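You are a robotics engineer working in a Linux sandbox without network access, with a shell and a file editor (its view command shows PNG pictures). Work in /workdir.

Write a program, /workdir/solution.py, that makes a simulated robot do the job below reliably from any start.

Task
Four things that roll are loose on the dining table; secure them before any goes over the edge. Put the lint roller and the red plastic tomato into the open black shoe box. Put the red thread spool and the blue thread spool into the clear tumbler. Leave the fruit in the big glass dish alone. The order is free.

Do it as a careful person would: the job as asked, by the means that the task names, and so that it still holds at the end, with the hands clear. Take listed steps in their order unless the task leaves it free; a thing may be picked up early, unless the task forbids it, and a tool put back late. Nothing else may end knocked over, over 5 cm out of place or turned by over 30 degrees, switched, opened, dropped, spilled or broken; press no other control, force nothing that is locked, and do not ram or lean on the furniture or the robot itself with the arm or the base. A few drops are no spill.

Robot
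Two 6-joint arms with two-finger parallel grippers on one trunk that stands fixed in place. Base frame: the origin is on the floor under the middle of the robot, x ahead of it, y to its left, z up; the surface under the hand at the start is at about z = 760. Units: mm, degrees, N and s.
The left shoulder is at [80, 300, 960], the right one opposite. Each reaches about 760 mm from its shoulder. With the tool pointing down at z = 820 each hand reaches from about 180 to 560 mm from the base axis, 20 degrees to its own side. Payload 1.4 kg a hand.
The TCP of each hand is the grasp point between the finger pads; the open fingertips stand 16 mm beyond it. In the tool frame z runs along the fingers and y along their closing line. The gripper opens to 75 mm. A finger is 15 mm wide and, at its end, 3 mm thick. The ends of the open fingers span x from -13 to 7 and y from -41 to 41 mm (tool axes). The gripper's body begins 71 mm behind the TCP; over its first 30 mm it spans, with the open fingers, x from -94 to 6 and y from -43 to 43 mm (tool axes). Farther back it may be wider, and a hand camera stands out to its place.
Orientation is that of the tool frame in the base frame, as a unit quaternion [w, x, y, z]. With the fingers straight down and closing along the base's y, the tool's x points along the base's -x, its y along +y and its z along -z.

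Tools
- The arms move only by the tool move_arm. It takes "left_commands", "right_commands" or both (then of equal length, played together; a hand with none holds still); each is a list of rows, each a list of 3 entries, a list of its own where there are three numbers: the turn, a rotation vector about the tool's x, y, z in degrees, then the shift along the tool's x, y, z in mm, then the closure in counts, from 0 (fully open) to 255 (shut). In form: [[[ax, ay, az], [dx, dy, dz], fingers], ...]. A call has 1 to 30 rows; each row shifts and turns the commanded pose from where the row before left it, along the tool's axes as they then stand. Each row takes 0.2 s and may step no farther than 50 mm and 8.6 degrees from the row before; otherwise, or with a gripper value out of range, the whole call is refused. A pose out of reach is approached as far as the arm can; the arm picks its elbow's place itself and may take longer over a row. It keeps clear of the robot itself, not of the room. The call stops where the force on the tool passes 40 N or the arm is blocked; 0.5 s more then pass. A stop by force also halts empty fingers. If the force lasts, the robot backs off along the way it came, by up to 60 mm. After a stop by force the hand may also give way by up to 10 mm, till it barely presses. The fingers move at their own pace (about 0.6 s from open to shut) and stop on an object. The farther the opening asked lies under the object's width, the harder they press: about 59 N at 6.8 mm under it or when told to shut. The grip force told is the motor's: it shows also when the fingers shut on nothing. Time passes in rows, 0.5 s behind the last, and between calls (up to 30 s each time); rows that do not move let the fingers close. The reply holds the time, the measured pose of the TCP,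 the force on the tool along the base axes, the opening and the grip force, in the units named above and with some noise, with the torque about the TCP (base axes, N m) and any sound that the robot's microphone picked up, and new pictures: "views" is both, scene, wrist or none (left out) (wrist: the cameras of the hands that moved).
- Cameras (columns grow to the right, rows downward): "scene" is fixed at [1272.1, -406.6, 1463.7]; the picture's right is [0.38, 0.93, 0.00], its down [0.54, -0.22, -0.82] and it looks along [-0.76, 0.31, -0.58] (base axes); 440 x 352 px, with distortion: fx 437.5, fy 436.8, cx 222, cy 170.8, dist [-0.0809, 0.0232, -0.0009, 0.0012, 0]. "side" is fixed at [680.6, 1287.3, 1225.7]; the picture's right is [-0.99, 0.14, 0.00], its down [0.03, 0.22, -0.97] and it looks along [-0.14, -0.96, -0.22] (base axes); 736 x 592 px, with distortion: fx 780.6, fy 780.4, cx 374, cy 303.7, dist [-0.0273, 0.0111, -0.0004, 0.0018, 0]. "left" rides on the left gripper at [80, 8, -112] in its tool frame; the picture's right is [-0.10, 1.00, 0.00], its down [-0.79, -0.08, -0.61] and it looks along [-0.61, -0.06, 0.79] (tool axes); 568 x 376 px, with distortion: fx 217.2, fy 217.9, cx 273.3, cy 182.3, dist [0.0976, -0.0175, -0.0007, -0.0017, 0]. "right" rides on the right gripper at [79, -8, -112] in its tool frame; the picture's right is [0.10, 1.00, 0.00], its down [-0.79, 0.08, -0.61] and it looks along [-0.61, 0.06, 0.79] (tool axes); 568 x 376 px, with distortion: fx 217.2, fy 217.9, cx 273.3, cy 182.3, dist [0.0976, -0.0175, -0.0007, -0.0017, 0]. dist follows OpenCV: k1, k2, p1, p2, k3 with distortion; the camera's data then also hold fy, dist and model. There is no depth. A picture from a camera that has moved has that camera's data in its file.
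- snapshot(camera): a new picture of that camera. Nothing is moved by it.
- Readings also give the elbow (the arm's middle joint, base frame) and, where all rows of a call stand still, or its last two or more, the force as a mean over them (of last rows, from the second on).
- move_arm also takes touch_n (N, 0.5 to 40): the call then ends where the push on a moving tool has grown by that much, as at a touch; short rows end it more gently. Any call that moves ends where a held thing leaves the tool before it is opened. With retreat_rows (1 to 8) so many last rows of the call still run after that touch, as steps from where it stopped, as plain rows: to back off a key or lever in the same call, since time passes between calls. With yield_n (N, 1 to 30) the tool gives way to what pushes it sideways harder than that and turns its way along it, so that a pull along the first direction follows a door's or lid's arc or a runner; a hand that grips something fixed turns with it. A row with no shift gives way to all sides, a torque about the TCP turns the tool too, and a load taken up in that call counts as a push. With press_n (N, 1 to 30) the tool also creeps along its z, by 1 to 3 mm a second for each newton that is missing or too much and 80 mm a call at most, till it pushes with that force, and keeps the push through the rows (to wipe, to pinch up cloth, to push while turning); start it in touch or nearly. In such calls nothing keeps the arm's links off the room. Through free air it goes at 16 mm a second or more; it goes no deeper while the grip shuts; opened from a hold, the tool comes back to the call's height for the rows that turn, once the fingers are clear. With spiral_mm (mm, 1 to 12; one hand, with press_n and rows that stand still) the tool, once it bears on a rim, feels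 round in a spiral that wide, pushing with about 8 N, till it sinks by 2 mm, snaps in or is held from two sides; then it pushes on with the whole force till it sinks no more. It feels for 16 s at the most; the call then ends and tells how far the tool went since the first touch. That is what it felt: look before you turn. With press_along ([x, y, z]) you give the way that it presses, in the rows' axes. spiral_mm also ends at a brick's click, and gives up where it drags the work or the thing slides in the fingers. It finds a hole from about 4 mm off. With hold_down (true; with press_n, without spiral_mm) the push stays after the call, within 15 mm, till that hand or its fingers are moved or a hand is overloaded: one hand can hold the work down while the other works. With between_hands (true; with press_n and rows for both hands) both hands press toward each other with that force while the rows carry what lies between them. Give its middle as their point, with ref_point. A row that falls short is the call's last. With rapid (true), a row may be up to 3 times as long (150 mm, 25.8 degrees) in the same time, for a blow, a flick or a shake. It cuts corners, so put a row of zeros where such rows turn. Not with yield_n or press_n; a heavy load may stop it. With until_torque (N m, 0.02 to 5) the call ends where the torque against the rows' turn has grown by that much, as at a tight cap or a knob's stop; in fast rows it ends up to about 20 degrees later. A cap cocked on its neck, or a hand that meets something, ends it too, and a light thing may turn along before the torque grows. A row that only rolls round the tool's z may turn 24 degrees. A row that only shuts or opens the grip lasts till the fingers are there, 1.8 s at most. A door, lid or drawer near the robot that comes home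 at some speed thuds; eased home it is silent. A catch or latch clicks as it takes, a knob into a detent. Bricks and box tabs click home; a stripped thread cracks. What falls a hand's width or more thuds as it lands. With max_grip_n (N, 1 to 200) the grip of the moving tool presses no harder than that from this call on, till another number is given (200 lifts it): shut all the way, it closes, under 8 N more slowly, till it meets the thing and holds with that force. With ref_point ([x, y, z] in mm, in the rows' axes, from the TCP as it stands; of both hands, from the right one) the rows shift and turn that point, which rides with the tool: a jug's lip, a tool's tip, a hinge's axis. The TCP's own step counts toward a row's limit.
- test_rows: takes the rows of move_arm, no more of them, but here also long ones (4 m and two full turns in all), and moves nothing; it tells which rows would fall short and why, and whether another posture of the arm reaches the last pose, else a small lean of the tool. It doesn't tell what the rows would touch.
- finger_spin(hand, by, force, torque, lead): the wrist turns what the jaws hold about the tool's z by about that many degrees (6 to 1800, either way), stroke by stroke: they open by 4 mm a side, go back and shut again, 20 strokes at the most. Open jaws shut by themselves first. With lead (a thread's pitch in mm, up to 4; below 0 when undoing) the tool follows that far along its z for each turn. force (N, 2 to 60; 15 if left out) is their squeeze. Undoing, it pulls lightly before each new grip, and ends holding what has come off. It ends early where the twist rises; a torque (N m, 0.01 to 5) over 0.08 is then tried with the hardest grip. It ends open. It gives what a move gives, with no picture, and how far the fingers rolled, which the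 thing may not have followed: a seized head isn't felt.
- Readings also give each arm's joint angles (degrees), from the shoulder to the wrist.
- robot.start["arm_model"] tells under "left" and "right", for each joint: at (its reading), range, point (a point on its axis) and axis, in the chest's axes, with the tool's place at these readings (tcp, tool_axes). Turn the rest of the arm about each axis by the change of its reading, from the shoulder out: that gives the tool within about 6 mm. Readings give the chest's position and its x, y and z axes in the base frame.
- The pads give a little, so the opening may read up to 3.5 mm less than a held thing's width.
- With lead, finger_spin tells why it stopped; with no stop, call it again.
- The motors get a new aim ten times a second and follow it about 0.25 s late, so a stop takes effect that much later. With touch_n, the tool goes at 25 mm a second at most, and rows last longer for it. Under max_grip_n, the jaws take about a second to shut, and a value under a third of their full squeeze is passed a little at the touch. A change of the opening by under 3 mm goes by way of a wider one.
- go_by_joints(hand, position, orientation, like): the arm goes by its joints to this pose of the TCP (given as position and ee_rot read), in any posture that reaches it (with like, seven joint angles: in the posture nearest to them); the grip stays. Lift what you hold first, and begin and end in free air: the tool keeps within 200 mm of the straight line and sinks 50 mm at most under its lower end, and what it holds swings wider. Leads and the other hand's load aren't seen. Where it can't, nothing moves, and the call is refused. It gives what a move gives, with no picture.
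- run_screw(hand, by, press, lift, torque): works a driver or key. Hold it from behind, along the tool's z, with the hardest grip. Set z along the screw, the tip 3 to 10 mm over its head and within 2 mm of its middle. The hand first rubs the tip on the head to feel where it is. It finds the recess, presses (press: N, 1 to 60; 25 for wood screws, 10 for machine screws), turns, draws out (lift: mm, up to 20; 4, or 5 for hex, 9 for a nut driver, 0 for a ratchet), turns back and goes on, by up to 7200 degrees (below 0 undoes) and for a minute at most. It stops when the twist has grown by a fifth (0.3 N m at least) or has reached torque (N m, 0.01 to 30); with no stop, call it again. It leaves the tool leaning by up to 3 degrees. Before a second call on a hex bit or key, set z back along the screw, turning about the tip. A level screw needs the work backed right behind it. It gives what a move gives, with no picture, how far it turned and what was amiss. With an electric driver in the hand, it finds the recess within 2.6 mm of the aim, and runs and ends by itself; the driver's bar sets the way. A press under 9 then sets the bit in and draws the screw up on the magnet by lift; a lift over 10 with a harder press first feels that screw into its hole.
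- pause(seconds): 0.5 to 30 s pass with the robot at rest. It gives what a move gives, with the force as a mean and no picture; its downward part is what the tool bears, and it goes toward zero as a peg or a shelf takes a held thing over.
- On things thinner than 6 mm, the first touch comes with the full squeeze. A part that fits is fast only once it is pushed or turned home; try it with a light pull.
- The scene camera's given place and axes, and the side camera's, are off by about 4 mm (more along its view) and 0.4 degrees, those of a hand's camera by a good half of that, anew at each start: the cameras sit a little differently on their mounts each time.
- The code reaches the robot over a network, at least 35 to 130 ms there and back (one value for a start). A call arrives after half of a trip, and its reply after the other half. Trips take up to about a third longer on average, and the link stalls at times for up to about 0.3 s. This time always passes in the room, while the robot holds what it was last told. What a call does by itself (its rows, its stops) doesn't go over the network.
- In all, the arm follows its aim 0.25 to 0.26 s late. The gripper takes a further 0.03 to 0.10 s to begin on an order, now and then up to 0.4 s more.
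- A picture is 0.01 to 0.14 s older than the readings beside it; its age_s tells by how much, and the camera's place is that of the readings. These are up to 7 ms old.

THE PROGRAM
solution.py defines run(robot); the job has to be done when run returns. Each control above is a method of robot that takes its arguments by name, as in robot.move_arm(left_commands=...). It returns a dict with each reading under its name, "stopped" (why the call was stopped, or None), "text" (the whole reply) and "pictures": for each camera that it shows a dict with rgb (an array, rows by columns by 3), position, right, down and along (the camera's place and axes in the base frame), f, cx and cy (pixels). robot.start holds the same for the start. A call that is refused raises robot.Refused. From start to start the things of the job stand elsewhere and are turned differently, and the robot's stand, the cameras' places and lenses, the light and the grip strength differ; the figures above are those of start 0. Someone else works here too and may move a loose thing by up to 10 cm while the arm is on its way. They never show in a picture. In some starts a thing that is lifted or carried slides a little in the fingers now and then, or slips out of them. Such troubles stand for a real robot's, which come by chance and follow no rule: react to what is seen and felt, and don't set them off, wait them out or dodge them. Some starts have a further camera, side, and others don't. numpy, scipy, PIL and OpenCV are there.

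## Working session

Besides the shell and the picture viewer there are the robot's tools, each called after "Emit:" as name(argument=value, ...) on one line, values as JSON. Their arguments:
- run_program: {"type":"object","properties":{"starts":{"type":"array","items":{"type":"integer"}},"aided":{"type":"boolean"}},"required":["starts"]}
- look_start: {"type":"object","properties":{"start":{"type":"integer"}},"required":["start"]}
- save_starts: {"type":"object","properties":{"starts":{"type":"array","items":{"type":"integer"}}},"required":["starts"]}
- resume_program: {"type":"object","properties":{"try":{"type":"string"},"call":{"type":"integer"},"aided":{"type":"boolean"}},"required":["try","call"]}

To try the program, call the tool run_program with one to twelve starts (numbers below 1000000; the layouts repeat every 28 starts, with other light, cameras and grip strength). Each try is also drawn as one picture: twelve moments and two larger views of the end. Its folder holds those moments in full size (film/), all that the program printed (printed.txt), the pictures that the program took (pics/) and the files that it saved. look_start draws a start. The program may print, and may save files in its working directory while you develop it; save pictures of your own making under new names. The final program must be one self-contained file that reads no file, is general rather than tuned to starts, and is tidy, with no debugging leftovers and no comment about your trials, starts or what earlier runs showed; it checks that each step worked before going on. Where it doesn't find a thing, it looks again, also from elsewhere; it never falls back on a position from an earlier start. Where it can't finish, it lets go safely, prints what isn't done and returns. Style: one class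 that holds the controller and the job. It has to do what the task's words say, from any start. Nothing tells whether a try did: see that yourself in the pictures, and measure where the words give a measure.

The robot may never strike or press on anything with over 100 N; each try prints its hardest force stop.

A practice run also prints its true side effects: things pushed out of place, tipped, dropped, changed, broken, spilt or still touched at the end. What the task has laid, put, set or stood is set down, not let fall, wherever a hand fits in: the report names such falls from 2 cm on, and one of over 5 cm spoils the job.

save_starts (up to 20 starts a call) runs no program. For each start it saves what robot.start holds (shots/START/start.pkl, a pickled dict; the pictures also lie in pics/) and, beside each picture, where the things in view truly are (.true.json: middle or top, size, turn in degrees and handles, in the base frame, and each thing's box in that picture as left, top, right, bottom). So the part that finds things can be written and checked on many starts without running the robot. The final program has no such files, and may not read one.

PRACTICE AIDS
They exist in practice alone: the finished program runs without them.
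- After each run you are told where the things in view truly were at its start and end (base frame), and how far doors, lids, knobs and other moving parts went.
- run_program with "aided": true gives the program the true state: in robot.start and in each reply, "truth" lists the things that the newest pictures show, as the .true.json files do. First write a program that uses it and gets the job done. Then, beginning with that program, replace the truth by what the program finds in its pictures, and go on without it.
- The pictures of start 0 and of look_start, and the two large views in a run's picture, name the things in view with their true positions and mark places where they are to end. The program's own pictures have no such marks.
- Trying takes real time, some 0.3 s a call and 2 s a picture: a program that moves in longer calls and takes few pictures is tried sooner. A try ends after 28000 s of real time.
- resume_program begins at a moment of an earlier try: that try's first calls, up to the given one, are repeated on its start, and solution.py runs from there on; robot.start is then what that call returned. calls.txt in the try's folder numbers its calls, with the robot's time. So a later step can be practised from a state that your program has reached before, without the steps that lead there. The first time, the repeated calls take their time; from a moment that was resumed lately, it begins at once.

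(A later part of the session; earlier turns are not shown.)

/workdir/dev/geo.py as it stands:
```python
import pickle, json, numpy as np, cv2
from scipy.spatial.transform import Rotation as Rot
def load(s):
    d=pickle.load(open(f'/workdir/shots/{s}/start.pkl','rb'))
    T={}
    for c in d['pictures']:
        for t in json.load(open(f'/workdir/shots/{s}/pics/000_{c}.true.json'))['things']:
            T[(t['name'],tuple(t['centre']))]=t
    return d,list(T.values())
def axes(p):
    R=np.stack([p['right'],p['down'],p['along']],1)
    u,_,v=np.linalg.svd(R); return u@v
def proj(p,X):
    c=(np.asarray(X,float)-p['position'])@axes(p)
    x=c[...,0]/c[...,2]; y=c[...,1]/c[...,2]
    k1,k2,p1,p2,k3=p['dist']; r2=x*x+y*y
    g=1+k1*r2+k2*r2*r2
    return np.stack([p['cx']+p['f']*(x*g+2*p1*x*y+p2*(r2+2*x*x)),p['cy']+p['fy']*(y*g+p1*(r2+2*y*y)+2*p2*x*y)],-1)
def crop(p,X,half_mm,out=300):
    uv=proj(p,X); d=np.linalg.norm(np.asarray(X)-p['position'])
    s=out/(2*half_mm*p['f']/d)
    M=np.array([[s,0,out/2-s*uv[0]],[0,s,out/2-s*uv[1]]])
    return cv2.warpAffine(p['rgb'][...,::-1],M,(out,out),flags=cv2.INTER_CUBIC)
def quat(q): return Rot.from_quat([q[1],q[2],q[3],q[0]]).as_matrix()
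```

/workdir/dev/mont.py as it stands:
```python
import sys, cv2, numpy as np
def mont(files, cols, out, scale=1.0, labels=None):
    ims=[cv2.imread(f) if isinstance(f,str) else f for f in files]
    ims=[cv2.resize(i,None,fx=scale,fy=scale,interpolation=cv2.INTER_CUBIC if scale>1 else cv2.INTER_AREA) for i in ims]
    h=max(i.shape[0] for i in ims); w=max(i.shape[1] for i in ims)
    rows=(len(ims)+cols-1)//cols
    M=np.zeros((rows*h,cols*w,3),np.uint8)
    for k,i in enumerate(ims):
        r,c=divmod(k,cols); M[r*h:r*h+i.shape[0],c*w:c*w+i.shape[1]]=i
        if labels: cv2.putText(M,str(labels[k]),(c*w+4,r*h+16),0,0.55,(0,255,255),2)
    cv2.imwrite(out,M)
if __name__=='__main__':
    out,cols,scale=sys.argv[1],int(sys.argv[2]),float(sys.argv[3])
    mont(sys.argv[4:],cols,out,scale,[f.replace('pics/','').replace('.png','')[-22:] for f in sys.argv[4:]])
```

View /workdir/dev/m1.png

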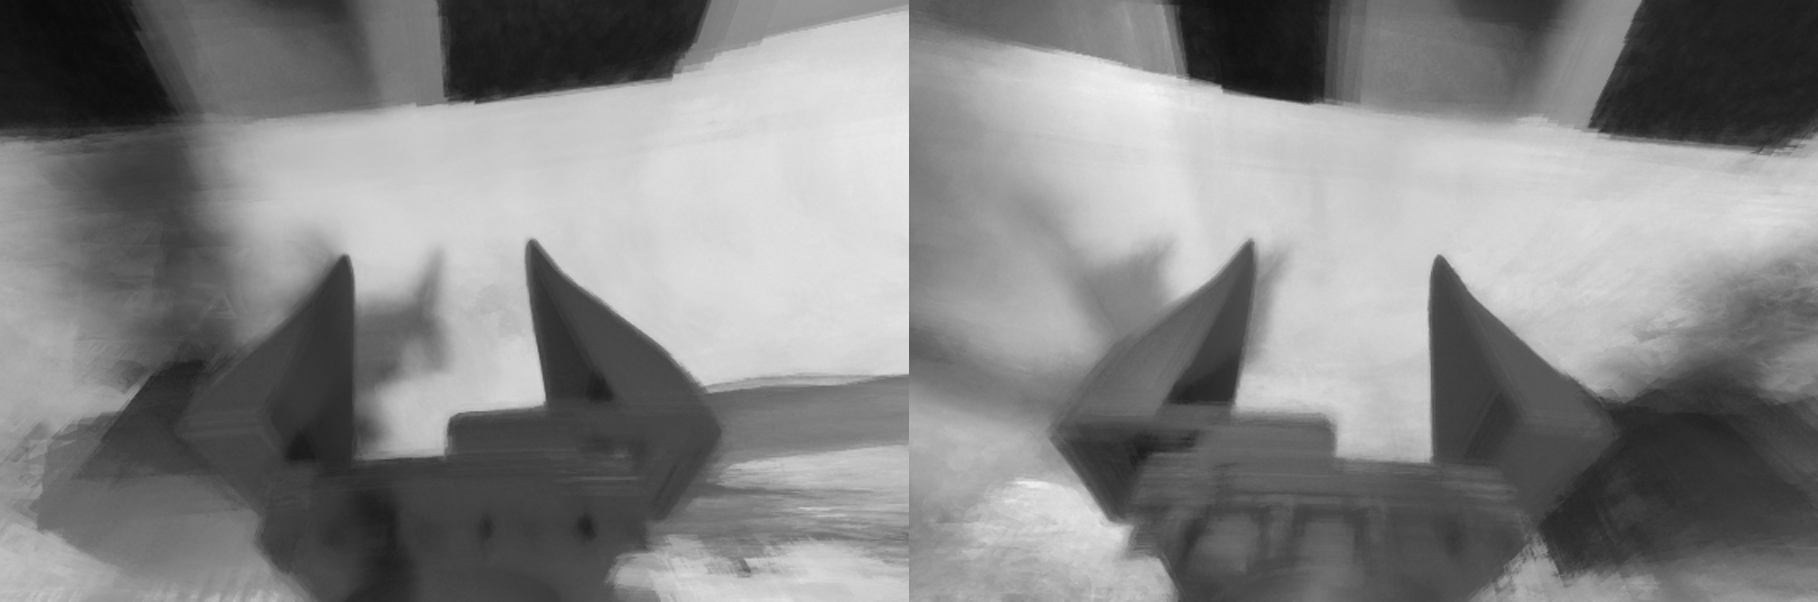

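```bash
cd /workdir; python3 - <<'E'
import sys; sys.path.insert(0,'dev')
from geo import *; from mont import mont
log=pickle.load(open(f'runs/004_start13/log.pkl','rb'))
def z(p,u,v,r): return cv2.resize(p['rgb'][max(v-r,0):max(v-r,0)+2*r,u-r:u+r,::-1],(440,440),interpolation=cv2.INTER_CUBIC)
ims=[z(log[88][1]['pictures']['right'],276,145,45),z(log[113][1]['pictures']['right'],279,105,40),z(log[90][1]['pictures']['right'],274,145,45),z(log[63][1]['pictures']['left'],262,140,130)]
log=pickle.load(open(f'runs/003_start12/log.pkl','rb'))
ims+= [z(log[4][1]['pictures']['left'],140,110,85),z(log[4][1]['pictures']['right'],385,110,60),z(log[0][1]['pictures']['right'],505,140,60),z(log[0][1]['pictures']['right'],277,215,55)]
mont(ims,4,'dev/m1.png',1)
print(log[4][1]['pictures']['left'].keys(), {k:v for k,v in log[4][1]['pictures']['left'].items() if k!='rgb'})
print(log[4][1].keys()); print(log[0][1]['truth'])
E
```

```text
dict_keys(['position', 'right', 'down', 'along', 'f', 'cx', 'cy', 'fy', 'dist', 'model', 'age_s', 'rgb']) {'position': array([ 308.5,  249.7, 1112.8]), 'right': array([0.3212, 0.9469, 0.0142]), 'down': array([ 0.6464, -0.2302,  0.7275]), 'along': array([ 0.6922, -0.2246, -0.686 ]), 'f': 217.2, 'cx': 273.3, 'cy': 182.3, 'fy': 217.9, 'dist': array([ 0.0976, -0.0175, -0.0007, -0.0017,  0.    ]), 'model': 'radial', 'age_s': 0.095}
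dict_keys(['stopped', 'text', 'time_s', 'left_position', 'left_ee_rot', 'left_contact_force', 'left_wrist_torque', 'left_gripper_width', 'left_finger_force', 'left_joint angles', 'left_elbow', 'right_position', 'right_ee_rot', 'right_contact_force', 'right_wrist_torque', 'right_gripper_width', 'right_finger_force', 'right_joint angles', 'right_elbow', "left joints allow a turn about the tool's z of", "right joints allow a turn about the tool's z of", 'chest position', 'chest axes', 'truth', 'pictures'])
[{'name': 'thread spool', 'centre': [448.0, -189.0, 781.0], 'size': [28.0, 28.0, 43.0], 'yaw': -33.0, 'tilt': 0, 'foot_top_z': [760.0, 803.0]}, {'name': 'tumbler', 'centre': [502.0, -277.0, 806.0], 'size': [80.0, 78.0, 92.0], 'yaw': -109.0, 'tilt': 0, 'foot_top_z': [760.0, 852.0]}, {'name': 'thread spool', 'centre': [395.0, -155.0, 781.0], 'size': [28.0, 28.0, 43.0], 'yaw': 52.0, 'tilt': 0, 'foot_top_z': [760.0, 803.0]}, {'name': 'plastic tomato', 'centre': [495.0, 411.0, 796.0], 'size': [87.0, 113.0, 74.0], 'yaw': -154.0, 'tilt': 4, 'foot_top_z': [754.0, 839.0]}, {'name': 'shoe box', 'centre': [636.0, 16.0, 818.0], 'size': [311.0, 191.0, 116.0], 'yaw': 67.0, 'tilt': 0, 'foot_top_z': [760.0, 876.0]}, {'name': 'lint roller', 'centre': [416.0, 7.0, 785.0], 'size': [216.0, 40.0, 40.0], 'yaw': -110.0, 'tilt': 0, 'foot_top_z': [765.0, 805.0]}, {'name': 'roll of the lint roller', 'centre': [399.0, -41.0, 785.0], 'moves': 'turns', 'axis': [-0.34, -0.94, 0.0], 'pivot': [399.0, -41.0, 785.0], 'now': 0.0, 'shut_open': [0.0, 360.0]}, {'name': 'remote control', 'centre': [460.0, -690.0, 769.0], 'size': [46.0, 175.0, 17.0], 'yaw': -10.0, 'tilt': 0, 'foot_top_z': [760.0, 777.0]}]
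```

View /workdir/dev/m1.png

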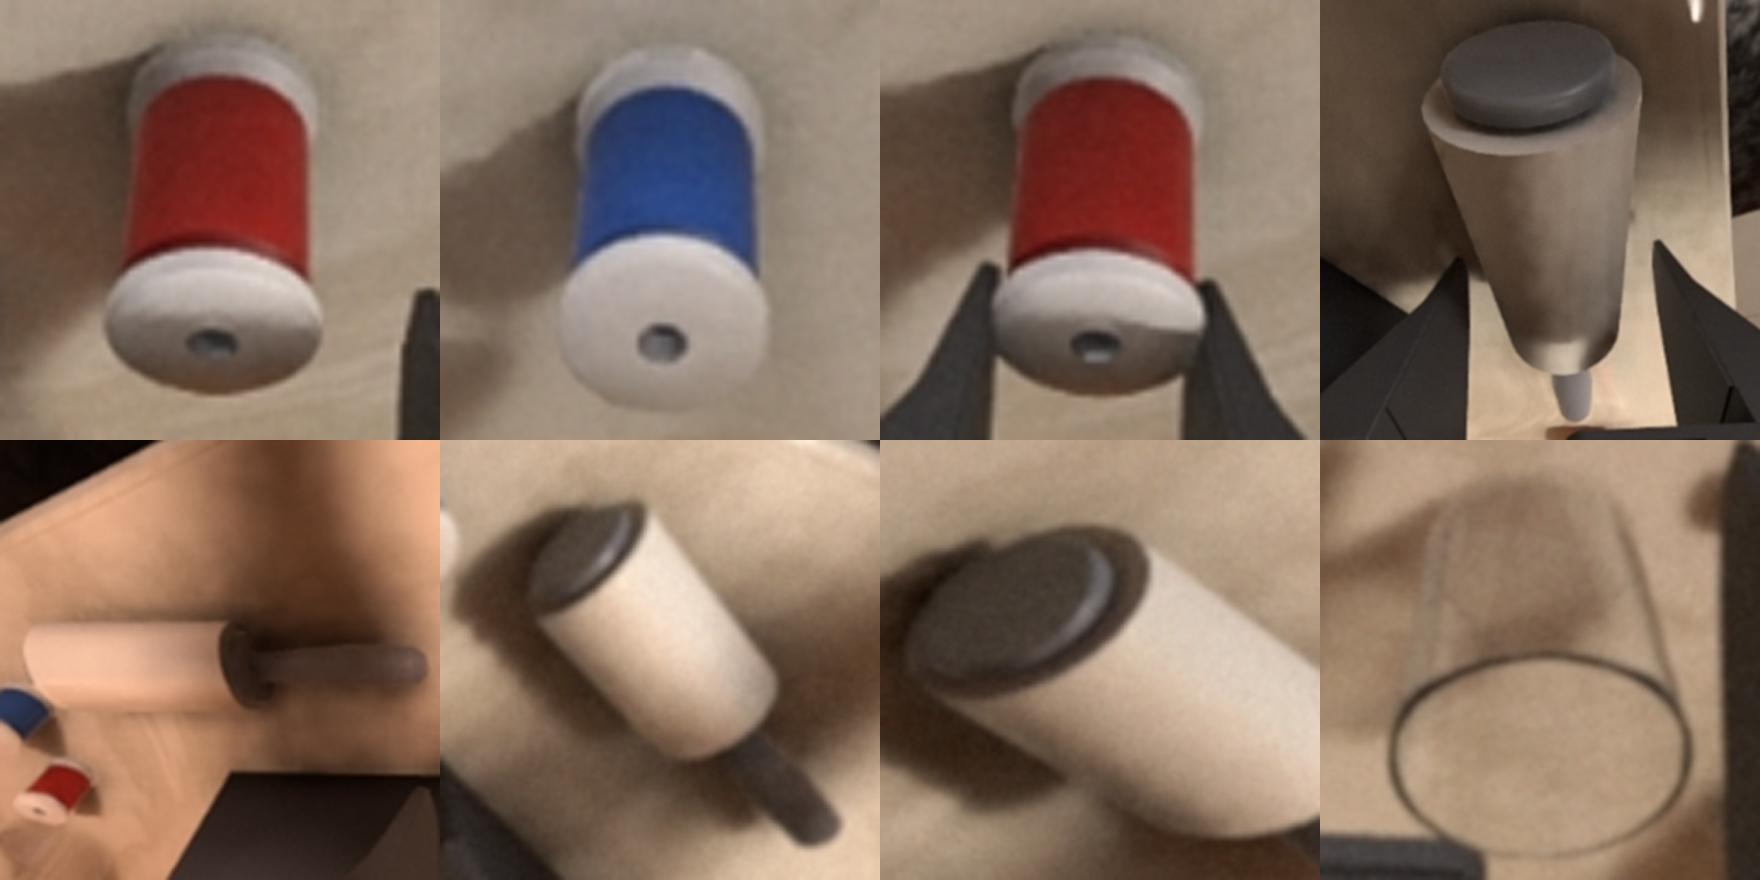

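```bash
mkdir -p /workdir/src; cd /workdir
cat > src/a_head.py <<'E'
"""Put the lint roller and the tomato into the shoe box and both spools into the tumbler.

Things are found by fitting their outlines to the pictures. One Kalman filter holds their
places together with the errors of the cameras and of the arms' joint readings. Grasps, places
and paths are searched against a sphere model of the arm, and every step is checked by sight
or by the grip before the next one. Units are mm and degrees; a pose is a 4 x 4 matrix.
"""
from types import SimpleNamespace

import cv2
import numpy as np
from scipy.spatial.transform import Rotation

TABLE = 760.0
HOME_OF = {"lint roller": "shoe box", "tomato": "shoe box",
           "red spool": "tumbler", "blue spool": "tumbler"}
THINGS = ("shoe box", "tumbler", *HOME_OF)
WORK_AREA = np.array([[300.0, -540.0], [900.0, 580.0]])
BOX = np.array([155.5, 95.5, 116.0])
TUMBLER_RADIUS, TUMBLER_HEIGHT = 38.2, 91.5
TOMATO_RADIUS = 33.5
FLOOR = {"shoe box": 2.0, "tumbler": 11.5}

SHOULDER = {"left": np.array([60.0, 300.0, 960.0]), "right": np.array([60.0, -300.0, 960.0])}
SHOULDER_OFFSET, ELBOW_STRAIGHT = 20.0, 13.76
LINKS = np.array([264.0, 252.3, 73.8])
WRIST_TO_TCP = np.array([43.6, 0.0, 166.6])
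JOINT_RANGE = np.array([[-100, -60, 36, -84, -80, -112], [100, 105, 160, 84, 80, 112]], float)
JOINT_LAG = np.array([0.23, 0.8, 0.45, 0.33, 0.3, 0.26])
FULL_OPENING = 75.0

# Standard deviations: joint offsets that last, those that come and go, and camera mounts.
OFFSET_SD = np.array([0.8, 0.8, 1.0, 2.0, 2.0, 3.0])
PLAY_SD = np.array([0.15, 0.25, 0.3, 0.4, 0.4, 0.4])
MOUNT_SD = {"scene": [4, 4, 7, 0.4, 0.4, 0.4], "left": [1.5, 1.5, 2, 0.3, 0.3, 0.3],
            "right": [1.5, 1.5, 2, 0.3, 0.3, 0.3]}

X_AXIS, Y_AXIS, Z_AXIS = np.eye(3)
DARK, STEP, RED, BLUE, LINE = range(5)


def unit(v):
    return v / np.maximum(np.linalg.norm(v, axis=-1, keepdims=True), 1e-9)


def dot(a, b):
    return np.einsum("...i,...i->...", a, b)


def turn(axis, degrees):
    """Poses that only turn about the axis with that number."""
    angle = np.radians(degrees)
    i, j = (axis + 1) % 3, (axis + 2) % 3
    pose = np.tile(np.eye(4), np.shape(angle) + (1, 1))
    pose[..., i, i] = pose[..., j, j] = np.cos(angle)
    pose[..., j, i] = np.sin(angle)
    pose[..., i, j] = -pose[..., j, i]
    return pose


def shift(offset):
    pose = np.tile(np.eye(4), np.shape(offset)[:-1] + (1, 1))
    pose[..., :3, 3] = offset
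    return pose


def inverse(pose):
    return np.linalg.inv(pose)


def origin(pose):
    return pose[..., :3, 3]


def apply(pose, points):
    return points @ np.swapaxes(pose[..., :3, :3], -1, -2) + pose[..., None, :3, 3]


def nudge(pose, twist):
    """The pose shifted by twist[:3] and turned about its own origin by twist[3:]."""
    rotation = Rotation.from_rotvec(twist[..., 3:].reshape(-1, 3), degrees=True).as_matrix()
    result = shift(origin(pose) + twist[..., :3])
    result[..., :3, :3] = rotation.reshape(twist.shape[:-1] + (3, 3)) @ pose[..., :3, :3]
    return result


def difference(pose, start):
    """The twist that nudges start to pose."""
    rotation = pose[..., :3, :3] @ np.swapaxes(start[..., :3, :3], -1, -2)
    vector = Rotation.from_matrix(rotation.reshape(-1, 3, 3)).as_rotvec(degrees=True)
    return np.concatenate([origin(pose) - origin(start), vector.reshape(rotation.shape[:-1])], -1)


FINGERS_DOWN = turn(1, 180.0)


def forward(hand, q):
    """The tool's pose, and the places of elbow, wrist pitch joint and wrist, at joints q."""
    slope = 90 - np.cumsum(q[..., 1:4], -1) + [0, ELBOW_STRAIGHT, 0]
    out = SHOULDER_OFFSET + np.cumsum(LINKS * np.cos(np.radians(slope)), -1)
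    up = np.cumsum(LINKS * np.sin(np.radians(slope)), -1)
    base = shift(SHOULDER[hand]) @ turn(2, q[..., 0])
    joints = np.stack([out, 0 * out, up], -1)
    wrist = base @ shift(joints[..., 2, :]) @ turn(1, -90 - slope[..., 2]) @ turn(0, q[..., 4])
    return wrist @ FINGERS_DOWN @ turn(2, q[..., 5]) @ shift(WRIST_TO_TCP), apply(base, joints)


def joints_for(hand, tool):
    """Joints for a tool pose; out of reach, the elbow's angle goes on falling below straight."""
    wrist = origin(tool @ shift(-WRIST_TO_TCP)) - SHOULDER[hand]
    heading = np.degrees(np.arctan2(wrist[..., 1], wrist[..., 0]))
    local = turn(2, -heading) @ tool
    slope = np.arctan2(local[..., 0, 2], -local[..., 2, 2]) - np.pi / 2
    lean = np.degrees(np.arcsin(np.clip(local[..., 1, 2], -1, 1)))
    out = np.hypot(wrist[..., 0], wrist[..., 1]) - SHOULDER_OFFSET - LINKS[2] * np.cos(slope)
    up = wrist[..., 2] - LINKS[2] * np.sin(slope)
    cosine = (out ** 2 + up ** 2 - LINKS[0] ** 2 - LINKS[1] ** 2) / (2 * LINKS[0] * LINKS[1])
    bend = np.arccos(np.clip(cosine, -1, 1))
    raised = np.arctan2(up, out) + np.arctan2(LINKS[1] * np.sin(bend),
                                              LINKS[0] + LINKS[1] * np.cos(bend))
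    shoulder, slope = 90 - np.degrees(raised), np.degrees(slope)
    elbow = np.degrees(bend) + ELBOW_STRAIGHT
    roll = FINGERS_DOWN @ turn(0, -lean) @ turn(1, 90 + slope) @ local
    return np.stack([heading, shoulder, elbow - 100 * np.maximum(cosine - 1, 0),
                     90 - slope - shoulder - elbow, lean,
                     np.degrees(np.arctan2(roll[..., 1, 0], roll[..., 0, 0]))], -1)


def edge(points, tangent, outward, kind, faces=0.0, also_faces=0.0):
    """Rows for a sharp edge that shows while both given normals face the eye."""
    columns = [points, tangent, outward, faces, also_faces, kind]
    return np.stack([np.broadcast_to(c, points.shape) for c in columns], 1)


def straight_edge(start, end, count, *rest):
    fractions = (np.arange(count)[:, None] + 0.5) / count
    return edge(start + fractions * (end - start), unit(end - start), *rest)


def circle(count):
    angle = 2 * np.pi * np.arange(count) / count
    return np.stack([np.cos(angle), np.sin(angle), 0 * angle], 1)


def round_edge(z, radius, count, *rest):
    return edge(circle(count) * radius + z * Z_AXIS, np.cross(Z_AXIS, circle(count)), *rest)


def flank(start, end, count, kind):
    """Rows of z, radius, slope and kind along a turned surface between two (z, radius) pairs."""
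    span = np.subtract(end, start)
    return [[*(start + span * (i + 0.5) / count), span[1] / span[0], kind] for i in range(count)]


def box_outline():
    edges = []
    for side in range(4):
        out = turn(2, 90.0 * side)[:3, 0]
        along, top = np.cross(Z_AXIS, out), BOX[2] * Z_AXIS
        first, last = (out - along) * BOX, (out + along) * BOX
        count = 12 if side % 2 else 8
        edges += [straight_edge(first + top - out, last + top - out, count, Z_AXIS, DARK, out),
                  straight_edge(first + top, last + top, count, Z_AXIS, DARK, -out),
                  straight_edge(first, last, count, -Z_AXIS, DARK, out),
                  straight_edge(first, first + top, 5, -along, DARK, out, along),
                  straight_edge(last, last + top, 5, along, DARK, out, -along)]
    return SimpleNamespace(edges=np.vstack(edges), flanks=[], blur=0.004)


def tumbler_outline():
    rim = round_edge(TUMBLER_HEIGHT, TUMBLER_RADIUS, 40, circle(40), LINE)
    return SimpleNamespace(edges=rim, flanks=[], blur=0.008)


def spool_outline(colour):
    edges = []
    for end in (1, -1):
        axis = end * Z_AXIS
        edges += [round_edge(17.5 * end, 13.8, 14, axis, DARK, circle(14), axis),
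                  round_edge(16.0 * end, 12.4, 14, axis, colour, circle(14), -axis),
                  round_edge(21.5 * end, 3.0, 5, circle(5), DARK, axis)]
    return SimpleNamespace(edges=np.vstack(edges), blur=0.02,
                           flanks=flank((-14, 12.4), (11, 12.4), 7, colour))


def roller_outline():
    edges = []
    for end in (1, -1):
        axis = end * Z_AXIS
        edges += [round_edge(51 + 50 * end, 25, 18, axis, STEP, circle(18)),
                  round_edge(51 + 56 * end, 19.5, 10, circle(10), DARK, axis, -circle(10))]
    flanks = (flank((4, 25), (98, 25), 9, STEP) + flank((-60, 11), (-14, 9), 4, DARK)
              + flank((-98, 10.5), (-60, 11), 4, DARK) + flank((-108, 5), (-101, 10), 2, DARK))
    return SimpleNamespace(edges=np.vstack(edges), flanks=flanks, blur=0.012)


def finger_outline(opening):
    inner = np.array([[-1, 0, 13], [-8.4, 0, 8], [-16, 0, 0.5], [-25.4, 0, -13], [-30, 0, -21]])
    outer = np.array([[8, 2.2, 4], [8, 3.7, -6], [8, 6.3, -18], [8, 10.3, -28], [8, 16, -41]])
    edges = []
    for side in (1, -1):
        for line, outward in ((inner, -side * Y_AXIS), (outer, side * Y_AXIS)):
            line = (line + Y_AXIS * opening / 2) * [1, side, 1]
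            edges += [straight_edge(a, b, 2, outward, DARK) for a, b in zip(line, line[1:])]
        tip = np.array([[6, side * (opening / 2 + 1.2), 15.0]] * 4)
        edges.append(edge(tip, Y_AXIS, Z_AXIS, DARK))
    return SimpleNamespace(edges=np.vstack(edges), flanks=[], blur=0.003)


OUTLINES = {"shoe box": box_outline(), "tumbler": tumbler_outline(),
            "lint roller": roller_outline(), "tomato": SimpleNamespace(blur=0.03),
            "red spool": spool_outline(RED), "blue spool": spool_outline(BLUE)}


def outline_from(shape, eye):
    """Points of a shape's outline for each eye, with outward normals, kinds and visibility."""
    eye = eye[:, None].astype(np.float32)
    if shape is OUTLINES["tomato"]:
        across = unit(np.cross(eye, [0.6, 0.8, 0.01]))
        ring = circle(32)[:, :1] * across + circle(32)[:, 1:2] * unit(np.cross(eye, across))
        sine = np.minimum(TOMATO_RADIUS / np.linalg.norm(eye, axis=-1, keepdims=True), 1)
        normal = ring * np.sqrt(1 - sine ** 2) + unit(eye) * sine
        return normal * TOMATO_RADIUS, normal, np.full(32, RED), np.ones(normal.shape[:2], bool)
    point, tangent, outward, faces, also_faces, kind = shape.edges.astype(np.float32).swapaxes(0, 1)
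    sight = eye - point
    normal = unit(np.cross(tangent, sight))
    normal *= np.sign(dot(normal, outward))[..., None]
    shows = (dot(sight, faces) >= 0) & (dot(sight, also_faces) >= 0)
    parts = [(point + 0 * sight, normal, kind[:, 0], shows)]
    for side in (1, -1) if shape.flanks else ():
        z, radius, slope, kind = np.float32(shape.flanks).T
        cosine = (radius + slope * (eye[..., 2] - z)) / (np.hypot(eye[..., 0], eye[..., 1]) + 1e-6)
        angle = np.arctan2(eye[..., 1], eye[..., 0]) + side * np.arccos(np.clip(cosine, -1, 1))
        x, y = np.cos(angle), np.sin(angle)
        parts.append((np.stack([x * radius, y * radius, z + 0 * x], -1),
                      unit(np.stack([x, y, 0 * x - slope], -1)), kind, np.abs(cosine) < 1))
    point, normal, kind, shows = zip(*parts)
    return np.hstack(point), np.hstack(normal), np.hstack(kind).astype(int), np.hstack(shows)


def beads(start, end, count):
    """A row of spheres (x, y, z, radius)."""
    return np.linspace(start, end, count)


BODIES = {"lint roller": np.vstack([beads((0, 0, 16, 25), (0, 0, 86, 25), 5),
                                    beads((0, 0, -98, 11), (0, 0, -12, 11), 7)]),
          "tomato": np.array([[0, 0, 0, TOMATO_RADIUS]]),
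          "red spool": beads((0, 0, -9, 14), (0, 0, 9, 14), 3),
          "blue spool": beads((0, 0, -9, 14), (0, 0, 9, 14), 3)}

# How a thing can rest: its turn, the height of its origin, and the headings to be told apart.
UPRIGHT, LYING = np.eye(4), turn(1, 90.0)
SPOOL_RESTS = [(UPRIGHT, 21.5, [0]), (LYING, 14.0, np.arange(0, 180, 15))]
RESTS = {"shoe box": [(UPRIGHT, 0.0, np.arange(0, 180, 4))], "tumbler": [(UPRIGHT, 0.0, [0])],
         "lint roller": [(LYING, 25.0, np.arange(0, 360, 6))], "tomato": [(UPRIGHT, 32.0, [0])],
         "red spool": SPOOL_RESTS, "blue spool": SPOOL_RESTS}

FINGER = np.array([[5, 1.5, 13, 2], [-3, 1.5, 12, 2], [5, 2, 3, 2.5], [-11, 2, 3, 2.5],
                   [5, 2.5, -7, 3], [-19, 2.5, -7, 3], [4, 3.5, -18, 4], [-26, 3, -19, 3.5],
                   [2, 6, -30, 6.5], [-17, 5, -30, 5.5], [-33, 4, -31, 4.5], [0, 9, -43, 9],
                   [-22, 8, -45, 8], [-43, 5, -45, 6], [-2, 14, -61, 13], [-30, 12, -62, 12],
                   [-56, 7, -59, 8], [-76, 7, -68, 8]])
HAND = np.vstack([*(beads((-81, y, -84, 15), (-8, y, -84, 15), 4) for y in (-31, 0, 31)),
                  beads((-44, 0, -112, 31), (-44, 0, -167, 32), 3),
                  beads((0, 0, -121, 9), (60, 0, -121, 9), 5), [[87, 0, -121, 24]]])


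def hand_spheres(opening):
    finger = FINGER + [0, opening / 2, 0, 0]
    return np.vstack([finger, finger * [1, -1, 1, 1], HAND])


def hand_blocks(opening):
    """Corners of the convex pieces of the gripper that its own camera sees."""
    finger = np.array([[8, 0, 16], [8, 3, 14], [-6, 0, 13], [-18, 0, -1], [-60, 0, -56],
                       [8, 0, -70], [8, 7, -18]]) + Y_AXIS * opening / 2
    root = np.array([[8, 0, -18], [8, 7, -18], [8, 24, -52], [8, 28, -66], [8, 20, -82],
                     [-60, 0, -70]]) + Y_AXIS * opening / 2
    rack = [[x, opening / 2 + y, z] for x in (-20, 8) for y in (-42, 24) for z in (-62, -80)]
    body = [[x, y, z] for x in (-90, -2) for y in (-48, 48) for z in (-69, -125)]
    return [finger, finger * [1, -1, 1], root, root * [1, -1, 1], np.array(rack), np.array(body)]


E
cat > src/b_vision.py <<'E'
class Job:
    """The controller and the job."""

    def __init__(self, robot):
        self.robot = robot
        self.reading = robot.start
        self.random = np.random.default_rng(0)
        self.white = {}
        self.place = {}
        self.inside = {}
        self.leaves = np.zeros((0, 4))
        self.held = None
        self.command = {hand: self.read_tool(hand) for hand in SHOULDER}
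        self.opening = dict.fromkeys(SHOULDER, FULL_OPENING)
        spreads = {**{name: np.ones(6) for name in THINGS}, **MOUNT_SD,
                   **{(hand, "offset"): OFFSET_SD for hand in SHOULDER},
                   **{(hand, "play"): PLAY_SD for hand in SHOULDER}}
        self.slot = {key: slice(6 * i, 6 * i + 6) for i, key in enumerate(spreads)}
        self.covariance = np.diag(np.concatenate(list(spreads.values())) ** 2)
        self.state = np.zeros(len(self.covariance))

    # Estimates

    def read_tool(self, hand):
        w, x, y, z = self.reading[hand + "_ee_rot"]
        pose = shift(np.array(self.reading[hand + "_position"], float))
        pose[:3, :3] = Rotation.from_quat([x, y, z, w]).as_matrix()
        return pose

    def joint_error(self, hand, state):
        return state[..., self.slot[hand, "offset"]] + state[..., self.slot[hand, "play"]]

    def joints(self, hand):
        """The joints as they truly stand."""
        return joints_for(hand, self.read_tool(hand)) + self.joint_error(hand, self.state)

    def tool(self, hand):
        return forward(hand, self.joints(hand))[0]

    def camera(self, view, state):
        pose = view.given @ nudge(np.eye(4), state[..., self.slot[view.name]])
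        if view.name in SHOULDER:
            q = joints_for(view.name, view.tool) + self.joint_error(view.name, state)
            pose = forward(view.name, q)[0] @ inverse(view.tool) @ pose
        return pose

    def let_play(self, hand, travel):
        """Forget part of a hand's passing error after it has moved that far."""
        slot, kept = self.slot[hand, "play"], np.exp(-travel / 250)
        self.state[slot] *= kept
        self.covariance[slot] *= kept
        self.covariance[:, slot] *= kept
        self.covariance[slot, slot] += np.diag(PLAY_SD ** 2) * (1 - kept ** 2)

    def put(self, name, pose, spread):
        """Begin a thing's estimate afresh."""
        slot = self.slot[name]
        self.place[name] = pose
        self.covariance[slot] = self.covariance[:, slot] = 0
        self.covariance[slot, slot] = np.diag(np.square(spread))

    def expect(self, view, name, pose):
        """The prior of a pose as this view shows it, and how it depends on the state."""
        probes = np.eye(len(self.state)) * 0.01
        back = self.camera(view, self.state) @ inverse(self.camera(view, self.state + probes))
        own = probes[:, self.slot[name]] if name in THINGS else np.zeros((len(probes), 6))
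        jacobian = difference(back @ nudge(pose, own), pose).T / 0.01
        if name not in THINGS:
            jacobian[:, :self.slot[view.name].start] = jacobian[:, self.slot[view.name].stop:] = 0
        return SimpleNamespace(pose=pose, jacobian=jacobian,
                               covariance=jacobian @ self.covariance @ jacobian.T)

    def fuse(self, prior, fit):
        gain = self.covariance @ prior.jacobian.T @ np.linalg.inv(fit.before)
        self.state += gain @ fit.change
        self.covariance -= gain @ (fit.before - fit.after) @ gain.T
        for name in self.place:
            self.place[name] = nudge(self.place[name], self.state[self.slot[name]])
        self.state[:6 * len(THINGS)] = 0

    # Pictures

    def view_of(self, name, picture):
        """A picture made ready for measuring: balanced to the table, with the gripper masked."""
        given = shift(np.array(picture["position"], float))
        axes = np.stack([picture["right"], picture["down"], picture["along"]], 1)
        given[:3, :3] = Rotation.from_matrix(axes).as_matrix()
        view = SimpleNamespace(name=name, picture=picture, given=given, f=picture["f"],
                               free=np.zeros(picture["rgb"].shape[:2], np.uint8))
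        view.free[3:-3, 3:-3] = 1
        if name in SHOULDER:
            view.tool = self.read_tool(name)
        view.pose = self.camera(view, self.state)
        for block in hand_blocks(self.reading[name + "_gripper_width"]) if name in SHOULDER else ():
            pixels = self.project(view, apply(self.tool(name), block))
            cv2.fillConvexPoly(view.free, cv2.convexHull(pixels.astype(np.int32)), 0)
        view.free = cv2.erode(view.free, np.ones((7, 7), np.uint8))
        rgb = cv2.GaussianBlur(picture["rgb"].astype(np.float32), (0, 0), 0.6)
        if name not in self.white:
            spots = self.grid(np.array([[400, -500], [850, 500]]), 10, TABLE)
            colours = self.sample(rgb, self.project(view, spots[self.in_picture(view, spots)]))
            bright = colours[colours.sum(1) >= np.median(colours.sum(1))]
            self.white[name] = np.median(bright, 0) + 1
        r, g, b = np.moveaxis(rgb / self.white[name], -1, 0)
        view.light = (r + g + b) / 3
        view.red = r - g - 0.8 * np.maximum(g - b, 0)
        view.blue = b - r
        view.green = g - r
        view.features = np.dstack([view.light, view.red, view.blue])
        return view

    @staticmethod
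    def grid(area, step, z):
        axes = [np.arange(low, high, step) for low, high in area.T]
        return np.stack(np.meshgrid(*axes, z), -1).reshape(-1, 3).astype(float)

    @staticmethod
    def project(view, points):
        pose, lens = view.pose.astype(np.float32), view.picture
        local = (points.astype(np.float32) - origin(pose)) @ pose[:3, :3]
        depth = np.maximum(local[..., 2], 1.0)
        x, y = local[..., 0] / depth, local[..., 1] / depth
        k1, k2, p1, p2, _ = np.float32(lens["dist"])
        r2 = np.minimum(x * x + y * y, 3 if view.name in SHOULDER else 1.5)
        scale = 1 + r2 * (k1 + k2 * r2) + np.clip(2 * p1 * y + 2 * p2 * x, -0.02, 0.02)
        return np.stack([lens["cx"] + lens["f"] * (x * scale + p2 * r2),
                         lens["cy"] + lens["fy"] * (y * scale + p1 * r2)], -1)

    @staticmethod
    def sample(image, pixels):
        flat = pixels.reshape(-1, 2).astype(np.float32)
        rows = np.resize(flat, (len(flat) // 256 + 1, 256, 2))
        values = cv2.remap(image, rows, None, cv2.INTER_LINEAR, borderMode=cv2.BORDER_REPLICATE)
        values = values.reshape((-1,) + image.shape[2:])[:len(flat)]
        return values.reshape(pixels.shape[:-1] + image.shape[2:])

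    def in_picture(self, view, points):
        ahead = (points - origin(view.pose)) @ view.pose[:3, 2] > 20
        return ahead & (self.sample(view.free, self.project(view, points)) > 0)

    def behind_box(self, eye, points):
        """Whether a wall of the box stands between the eye and the points."""
        hidden = np.zeros(points.shape[:-1], bool)
        if "shoe box" in self.place:
            box = self.place["shoe box"]
            points, eye = (points - origin(box)) @ box[:3, :3], (eye - origin(box)) @ box[:3, :3]
            sight = eye - points + 1e-6
            for axis in (0, 1):
                for wall in (BOX[axis], -BOX[axis]):
                    part = (wall - points[..., axis]) / sight[..., axis]
                    across = points[..., 1 - axis] + part * sight[..., 1 - axis]
                    hidden |= ((part > 0) & (part < 1) & (np.abs(across) < BOX[1 - axis] + 3)
                               & (points[..., 2] + part * sight[..., 2] < BOX[2] + 3))
        return hidden

    @staticmethod
    def behind_spheres(eye, points, spheres):
        length = np.linalg.norm(eye - points, axis=-1)[..., None]
        sight = (eye - points) / length
        offset = spheres[:, :3] - points[..., None, :]
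        along = dot(offset, sight[..., None, :])
        miss = dot(offset, offset) - along ** 2
        return ((miss < spheres[:, 3] ** 2) & (along > 3) & (along < length)).any(-1)

    def body(self, name, pose):
        spheres = np.vstack([BODIES[name], self.leaves]) if name == "tomato" else BODIES[name]
        return np.column_stack([apply(pose, spheres[:, :3]), spheres[:, 3]])

    def arm_spheres(self, hand, q, carried):
        """Centres and radii of the spheres of the forearm and of those that ride with the tool."""
        tool, joints = forward(hand, q)
        mix = np.array([[1, 0, 0], [0.8, 0.2, 0], [0.6, 0.4, 0], [0.4, 0.6, 0], [0.2, 0.8, 0],
                        [0, 1, 0], [0, 0.5, 0.5]])
        centres = np.concatenate([apply(tool, carried[..., :3]), mix @ joints], -2)
        return centres, np.append(carried.reshape((-1,) + carried.shape[-2:])[0, :, 3], [36] * 7)

    def blockers(self, view, name):
        """Spheres of everything else that may hide a thing in this view."""
        spheres = [self.body(other, self.place[other]) + [0, 0, 0, 2] for other in HOME_OF
                   if other in self.place and other != name]
        for hand in SHOULDER:
            if hand != view.name:
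                carried = hand_spheres(self.opening[hand])
                centres, radii = self.arm_spheres(hand, self.joints(hand), carried)
                spheres.append(np.column_stack([centres, radii + 10]))
        if self.held and self.held.name != name:
            pose = self.tool(self.held.hand) @ self.held.pose
            spheres.append(self.body(self.held.name, pose) + [0, 0, 0, 4])
        return np.vstack(spheres)

    def outline(self, view, name, poses):
        """World points and normals of an outline at these poses, which show, and their share."""
        eye = origin(view.pose)
        shape = OUTLINES.get(name) or finger_outline(self.reading[view.name + "_gripper_width"])
        local_eye = dot(np.swapaxes(poses[:, :3, :3], 1, 2), (eye - origin(poses))[:, None])
        points, normals, kinds, faces = outline_from(shape, local_eye)
        poses = poses.astype(np.float32)
        points, normals = apply(poses, points), normals @ np.swapaxes(poses[:, :3, :3], 1, 2)
        shows = faces & self.in_picture(view, points) if name in THINGS else faces
        if name in THINGS[1:]:
            shows = shows & ~self.behind_box(eye.astype(np.float32), points)
        return points, normals, kinds, shows, faces

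    def edge_strength(self, view, points, steps, kinds, count, gap):
        """Strength of the expected edges, 1 for a clear one, at up to count steps to each side."""
        start = self.project(view, points)
        stride = self.project(view, points + steps) - start
        offsets = np.arange(-count - gap, count + gap + 1, dtype=np.float32)[:, None]
        profile = self.sample(view.features, start[..., None, :] + offsets * stride[..., None, :])
        light, half = profile[..., 0], (gap + 1) // 2
        size, level = 2 * count + 1, light[..., gap:gap + 2 * count + 1].mean(-1)[..., None] + 0.1
        rise = (profile[..., gap + half:gap + half + size, :]
                - profile[..., gap - half:gap - half + size, :])
        groove = np.minimum(light[..., :size], light[..., -size:]) - light[..., gap:gap + size]
        strengths = [rise[..., 0] / 0.13, np.abs(rise[..., 0]) / 0.09, -rise[..., 1] / 0.16,
                     -rise[..., 2] / 0.14, groove / 0.07]
        return np.choose(kinds[:, None], strengths) / level

    def rate(self, view, name, poses, step):
        """A coarse mark for each pose: how much of its outline has an edge within two steps."""
        marks = []
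        for chunk in np.array_split(poses, len(poses) // 2000 + 1):
            points, normals, kinds, shows, faces = self.outline(view, name, chunk)
            pixel = np.linalg.norm(origin(chunk) - origin(view.pose), axis=-1) / view.f
            steps = normals * np.maximum(step, 1.2 * pixel).astype(np.float32)[:, None, None]
            strength = self.edge_strength(view, points, steps, kinds, 1, 1).max(-1)
            total = (np.clip(strength, 0, 1.5) * shows).sum(1)
            marks.append(total / (0.7 * shows.sum(1) + 0.3 * faces.sum(1)))
        return np.concatenate(marks)

    def fit(self, view, name, prior, pose):
        """Draw an outline from this pose onto the edges of the picture."""
        eye, blockers = origin(view.pose), self.blockers(view, name)
        sight = origin(pose) - eye
        blur = OUTLINES[name].blur if name in THINGS else 0.003
        before = prior.covariance + np.diag([0.4, 0.4, 0.4] + [(60 * blur) ** 2] * 3)
        before[:3, :3] += np.outer(sight, sight) * blur ** 2
        stiffness = np.linalg.inv(before)
        for count in (8, 6, 4, 3, 3):
            points, normals, kinds, shows, faces = self.outline(view, name, pose[None])
            shows = shows[0] & ~self.behind_spheres(eye, points[0], blockers)
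            if name == "lint roller":
                roll = self.body(name, pose)[:5] - [0, 0, 0, 2]
                faces = faces & ~self.behind_spheres(eye, points[0], roll)
                shows &= faces[0]
            if shows.sum() < 8:
                return None
            points, normals, kinds = points[0, shows], normals[0, shows], kinds[shows]
            step = np.maximum(0.6 * np.linalg.norm(points - eye, axis=1) / view.f, 0.6)
            strength = self.edge_strength(view, points, normals * step[:, None], kinds, count, 4)
            window = np.exp(-0.5 * (np.arange(-count, count + 1) / count) ** 2)
            peak = np.clip(np.argmax(strength * window, 1), 1, 2 * count - 1)
            left, top, right = (strength[np.arange(len(peak)), peak + i] for i in (-1, 0, 1))
            fine = np.clip(0.5 * (left - right) / np.minimum(left - 2 * top + right, -1e-6), -1, 1)
            offset = (peak - count + fine) * step
            tolerance = step + 25 * blur
            jacobian = np.hstack([normals, np.radians(np.cross(points - origin(pose), normals))])
            pull, move = stiffness @ difference(pose, prior.pose), np.zeros(6)
            for _ in range(4):
                miss = (offset - jacobian @ move) / tolerance
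                weight = np.clip(top - 0.2, 0, 1) / (1 + (2 * miss / count) ** 2) ** 2
                weighted = jacobian.T * weight / tolerance ** 2
                after = np.linalg.inv(weighted @ jacobian + stiffness)
                move = after @ (weighted @ offset - pull)
            pose = nudge(pose, move)
        change = difference(pose, prior.pose)
        found = np.clip(top, 0, 1) * np.exp(-0.5 * (miss / 1.2) ** 2)
        return SimpleNamespace(pose=pose, change=change, before=before, after=after,
                               quality=found.mean(), share=shows.sum() / faces.sum(),
                               surprise=change @ stiffness @ change)

    @staticmethod
    def merit(fit):
        return fit.quality * fit.share ** 0.3 - 0.004 * fit.surprise if fit else 0.0

    def leaders(self, view, name, poses, step, count):
        """The best rated of these poses that differ from each other."""
        poses = poses[np.argsort(-self.rate(view, name, poses, step))[:300]]
        chosen = []
        while len(poses) and len(chosen) < count:
            chosen.append(poses[0])
            apart = difference(poses, poses[0])
            poses = poses[np.linalg.norm(apart * [1, 1, 1, 0.5, 0.5, 0.5], axis=1) > 3 * step]
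        return chosen

    def track(self, view, name, prior):
        """The best fit of a thing about where it is expected."""
        twists = self.random.multivariate_normal(np.zeros(6), 1.5 * prior.covariance, 400)
        starts = [prior.pose] + self.leaders(view, name, nudge(prior.pose, twists), 2.5, 3)
        return max((self.fit(view, name, prior, pose) for pose in starts), key=self.merit)

    def candidates(self, view, name, area):
        """Resting poses within the area at which the picture has the thing's colour."""
        size = max(3, int(36 * view.f / abs(view.pose[2, 3] - TABLE)) | 1)
        closed = cv2.morphologyEx(view.light, cv2.MORPH_CLOSE, np.ones((size, size), np.uint8))
        cue, least = {"lint roller": (1 - (view.light + 0.1) / (closed + 0.1), 0.15),
                      "blue spool": (view.blue / (view.light + 0.1), 0.25),
                      "red spool": (view.red / (view.light + 0.1), 0.25),
                      "tomato": (view.red / (view.light + 0.1), 0.5)}.get(name, (view.light, -1))
        cue = cv2.dilate(cue, np.ones((5, 5), np.uint8))
        step = {"shoe box": 14, "lint roller": 8}.get(name, 4)
        poses = []
        for rest, height, headings in RESTS[name]:
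            spots = self.grid(area, step, TABLE + height)
            probes = spots + (TUMBLER_HEIGHT if name == "tumbler" else 0) * Z_AXIS
            if name != "shoe box":
                value = self.sample(cue, self.project(view, probes)) * self.in_picture(view, probes)
                order = np.argsort(-value)[:None if name == "tumbler" else 700]
                spots = spots[order[value[order] > max(least, 0)]]
            handle = shift(Z_AXIS * (70 if name == "lint roller" else 0))
            turns = turn(2, np.array(headings, float)) @ rest @ handle
            poses.append((shift(spots)[:, None] @ turns).reshape(-1, 4, 4))
        return np.vstack(poses), step / 2

    def search(self, view, name, area):
        """The best fit of a thing anywhere in the area, and the resting pose that it came from."""
        poses, step = self.candidates(view, name, area)
        best, start = None, None
        for pose in self.leaders(view, name, poses, step, 10) if len(poses) else ():
            prior = self.expect(view, name, pose)
            own = self.slot[name]
            prior.jacobian[:, own] = 0
            prior.covariance = (prior.jacobian @ self.covariance @ prior.jacobian.T
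                                + np.diag(np.square(UNKNOWN_SD)))
            fit = self.fit(view, name, prior, pose)
            if self.merit(fit) > self.merit(best):
                best, start = fit, pose
        return best, start

E
cat > dev/build.sh <<'E'
#!/bin/bash
cd /workdir; cat src/[a-d]_*.py > dev/prog.py
E
chmod +x dev/build.sh; sed -i 's/^X_AXIS, Y_AXIS, Z_AXIS = np.eye(3)/UNKNOWN_SD = [40, 40, 1.5, 0.5, 0.5, 25]\n\n&/' src/a_head.py; dev/build.sh
cat > dev/vt.py <<'E'
import sys,time; sys.path.insert(0,'/workdir/dev')
import pickle, json
from prog import *
import prog
from mont import mont
from geo import load
np.set_printoptions(suppress=True,linewidth=200,precision=1)
def truth_poses(T,old={}):
    out={};sp=[t for t in T if t['name']=='thread spool']
    for t in T:
        c=np.array(t['centre'],float)
        if t['name']=='shoe box': out['shoe box']=shift(c*[1,1,0]+[0,0,760])@turn(2,float(t['yaw']))
        if t['name']=='tumbler': out['tumbler']=shift(c*[1,1,0]+[0,0,760])
        if t['name']=='lint roller': out['lint roller']=shift(c)@turn(2,float(t['yaw']))@LYING
        if t['name']=='plastic tomato': out['tomato']=shift(c+[0,0,-4])@turn(2,float(t['yaw']))@shift(np.array([10,21,0.]))
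    if len(sp)==2:
        for t,n in zip(sp,('red spool','blue spool')): out[n]=shift(np.array(t['centre'])+[0,0,.5])
    return out
class Fake:
    def __init__(s,start): s.start=start
def draw(job,view,items,sc=1,im=None):
    im=cv2.resize(view.picture['rgb'][...,::-1].copy(),None,fx=sc,fy=sc,interpolation=cv2.INTER_CUBIC)
    for c in cv2.findContours(view.free,cv2.RETR_LIST,cv2.CHAIN_APPROX_SIMPLE)[0]: cv2.polylines(im,[(c*sc).astype(np.int32)],True,(255,128,0))
    for name,pose,col,txt in items:
        P,N,K,S,F=job.outline(view,name,pose[None]); uv=job.project(view,P[0,S[0]])
        for u in uv: cv2.circle(im,tuple(((u+.5)*sc*16-8).astype(int)),14,col,-1,cv2.LINE_AA,4)
        if txt and len(uv): cv2.putText(im,txt,tuple((uv.min(0)*sc-[0,3]).astype(int)),0,.4,col)
    return im
E
cat > dev/v1.py <<'E'
from vt import *
ims=[];res={};tm={}
for s in range(int(sys.argv[1]),int(sys.argv[2])):
    d,T=load(s); tp=truth_poses(T); job=Job(Fake(d))
    for cam in sys.argv[3].split(','):
        v=job.view_of(cam,d['pictures'][cam]); it=[]; line=f'{s} {cam}'
        for n in THINGS:
            if n=='shoe box' and cam!='scene': job.place[n]=tp[n]; continue
            t=time.time(); f,st=job.search(v,n,WORK_AREA); tm[n]=tm.get(n,0)+time.time()-t
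            if f and n in tp:
                e=np.linalg.norm((origin(f.pose)-origin(tp[n]))[:2]); ok=e<(20 if cam=='scene' else 35)
                line+=f' | {n[:5]} {"" if ok else "X"}{f.quality:.2f},{f.share:.1f},{e:3.0f}'
                it.append((n,f.pose,(0,255,0) if ok else (0,0,255),f'{f.quality:.2f}'))
                if n=='shoe box': job.place[n]=f.pose
            else: line+=f' | {n[:5]} -'
        print(line); ims.append(draw(job,v,it))
print(tm); mont(ims[:12],4 if cam=='scene' else 3,'dev/m1.png',1)
E
python3 dev/v1.py 0 40 scene
```

```text
0 scene | shoe  0.76,1.0, 10 | tumbl 0.95,1.0,  4 | lint  0.81,0.7,  6 | tomat 0.79,0.8,  5 | red s 0.82,1.0, 19 | blue  0.59,1.0, 15
1 scene | shoe  0.88,1.0, 13 | tumbl 0.94,1.0, 11 | lint  X0.52,1.0,111 | tomat X0.88,1.0, 21 | red s X0.69,1.0,518 | blue  X0.60,1.0, 24
2 scene | shoe  0.77,1.0,  2 | tumbl 0.77,1.0,  8 | lint  X0.72,0.3,150 | tomat 0.94,1.0, 13 | red s 0.70,1.0, 11 | blue  0.85,1.0, 17
3 scene | shoe  0.84,1.0, 11 | tumbl 0.93,1.0,  2 | lint  0.79,1.0,  9 | tomat 0.89,1.0,  4 | red s 0.78,1.0, 15 | blue  0.78,1.0, 13
4 scene | shoe  0.81,1.0, 13 | tumbl 0.75,1.0,  6 | lint  X0.64,0.5, 94 | tomat 0.87,1.0,  7 | red s X0.73,1.0, 22 | blue  X0.76,1.0, 25
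5 scene | shoe  0.88,1.0,  1 | tumbl 0.86,1.0,  7 | lint  X0.57,0.8, 27 | tomat 0.87,1.0, 11 | red s X0.53,1.0,350 | blue  0.89,1.0, 11
6 scene | shoe  0.85,1.0,  8 | tumbl 0.81,1.0,  5 | lint  X0.73,0.4,677 | tomat 0.91,1.0,  5 | red s X0.84,1.0, 21 | blue  0.79,1.0, 13
7 scene | shoe  0.84,1.0,  2 | tumbl 0.58,1.0, 11 | lint  X0.60,0.5,361 | tomat 0.92,1.0, 19 | red s 0.78,1.0,  8 | blue  0.62,1.0,  4
8 scene | shoe  0.78,1.0,  4 | tumbl 0.74,1.0,  7 | lint  X0.65,1.0, 41 | tomat 0.75,1.0, 13 | red s 0.89,1.0,  4 | blue  0.67,1.0,  4
9 scene | shoe  0.79,1.0, 10 | tumbl 0.75,1.0, 12 | lint  X0.59,0.8,128 | tomat 0.86,1.0, 18 | red s X0.59,1.0,601 | blue  X0.69,1.0, 26
10 scene | shoe  0.89,1.0,  2 | tumbl 0.86,1.0,  5 | lint  X0.68,0.4,508 | tomat 0.89,1.0,  3 | red s X0.67,1.0,547 | blue  -
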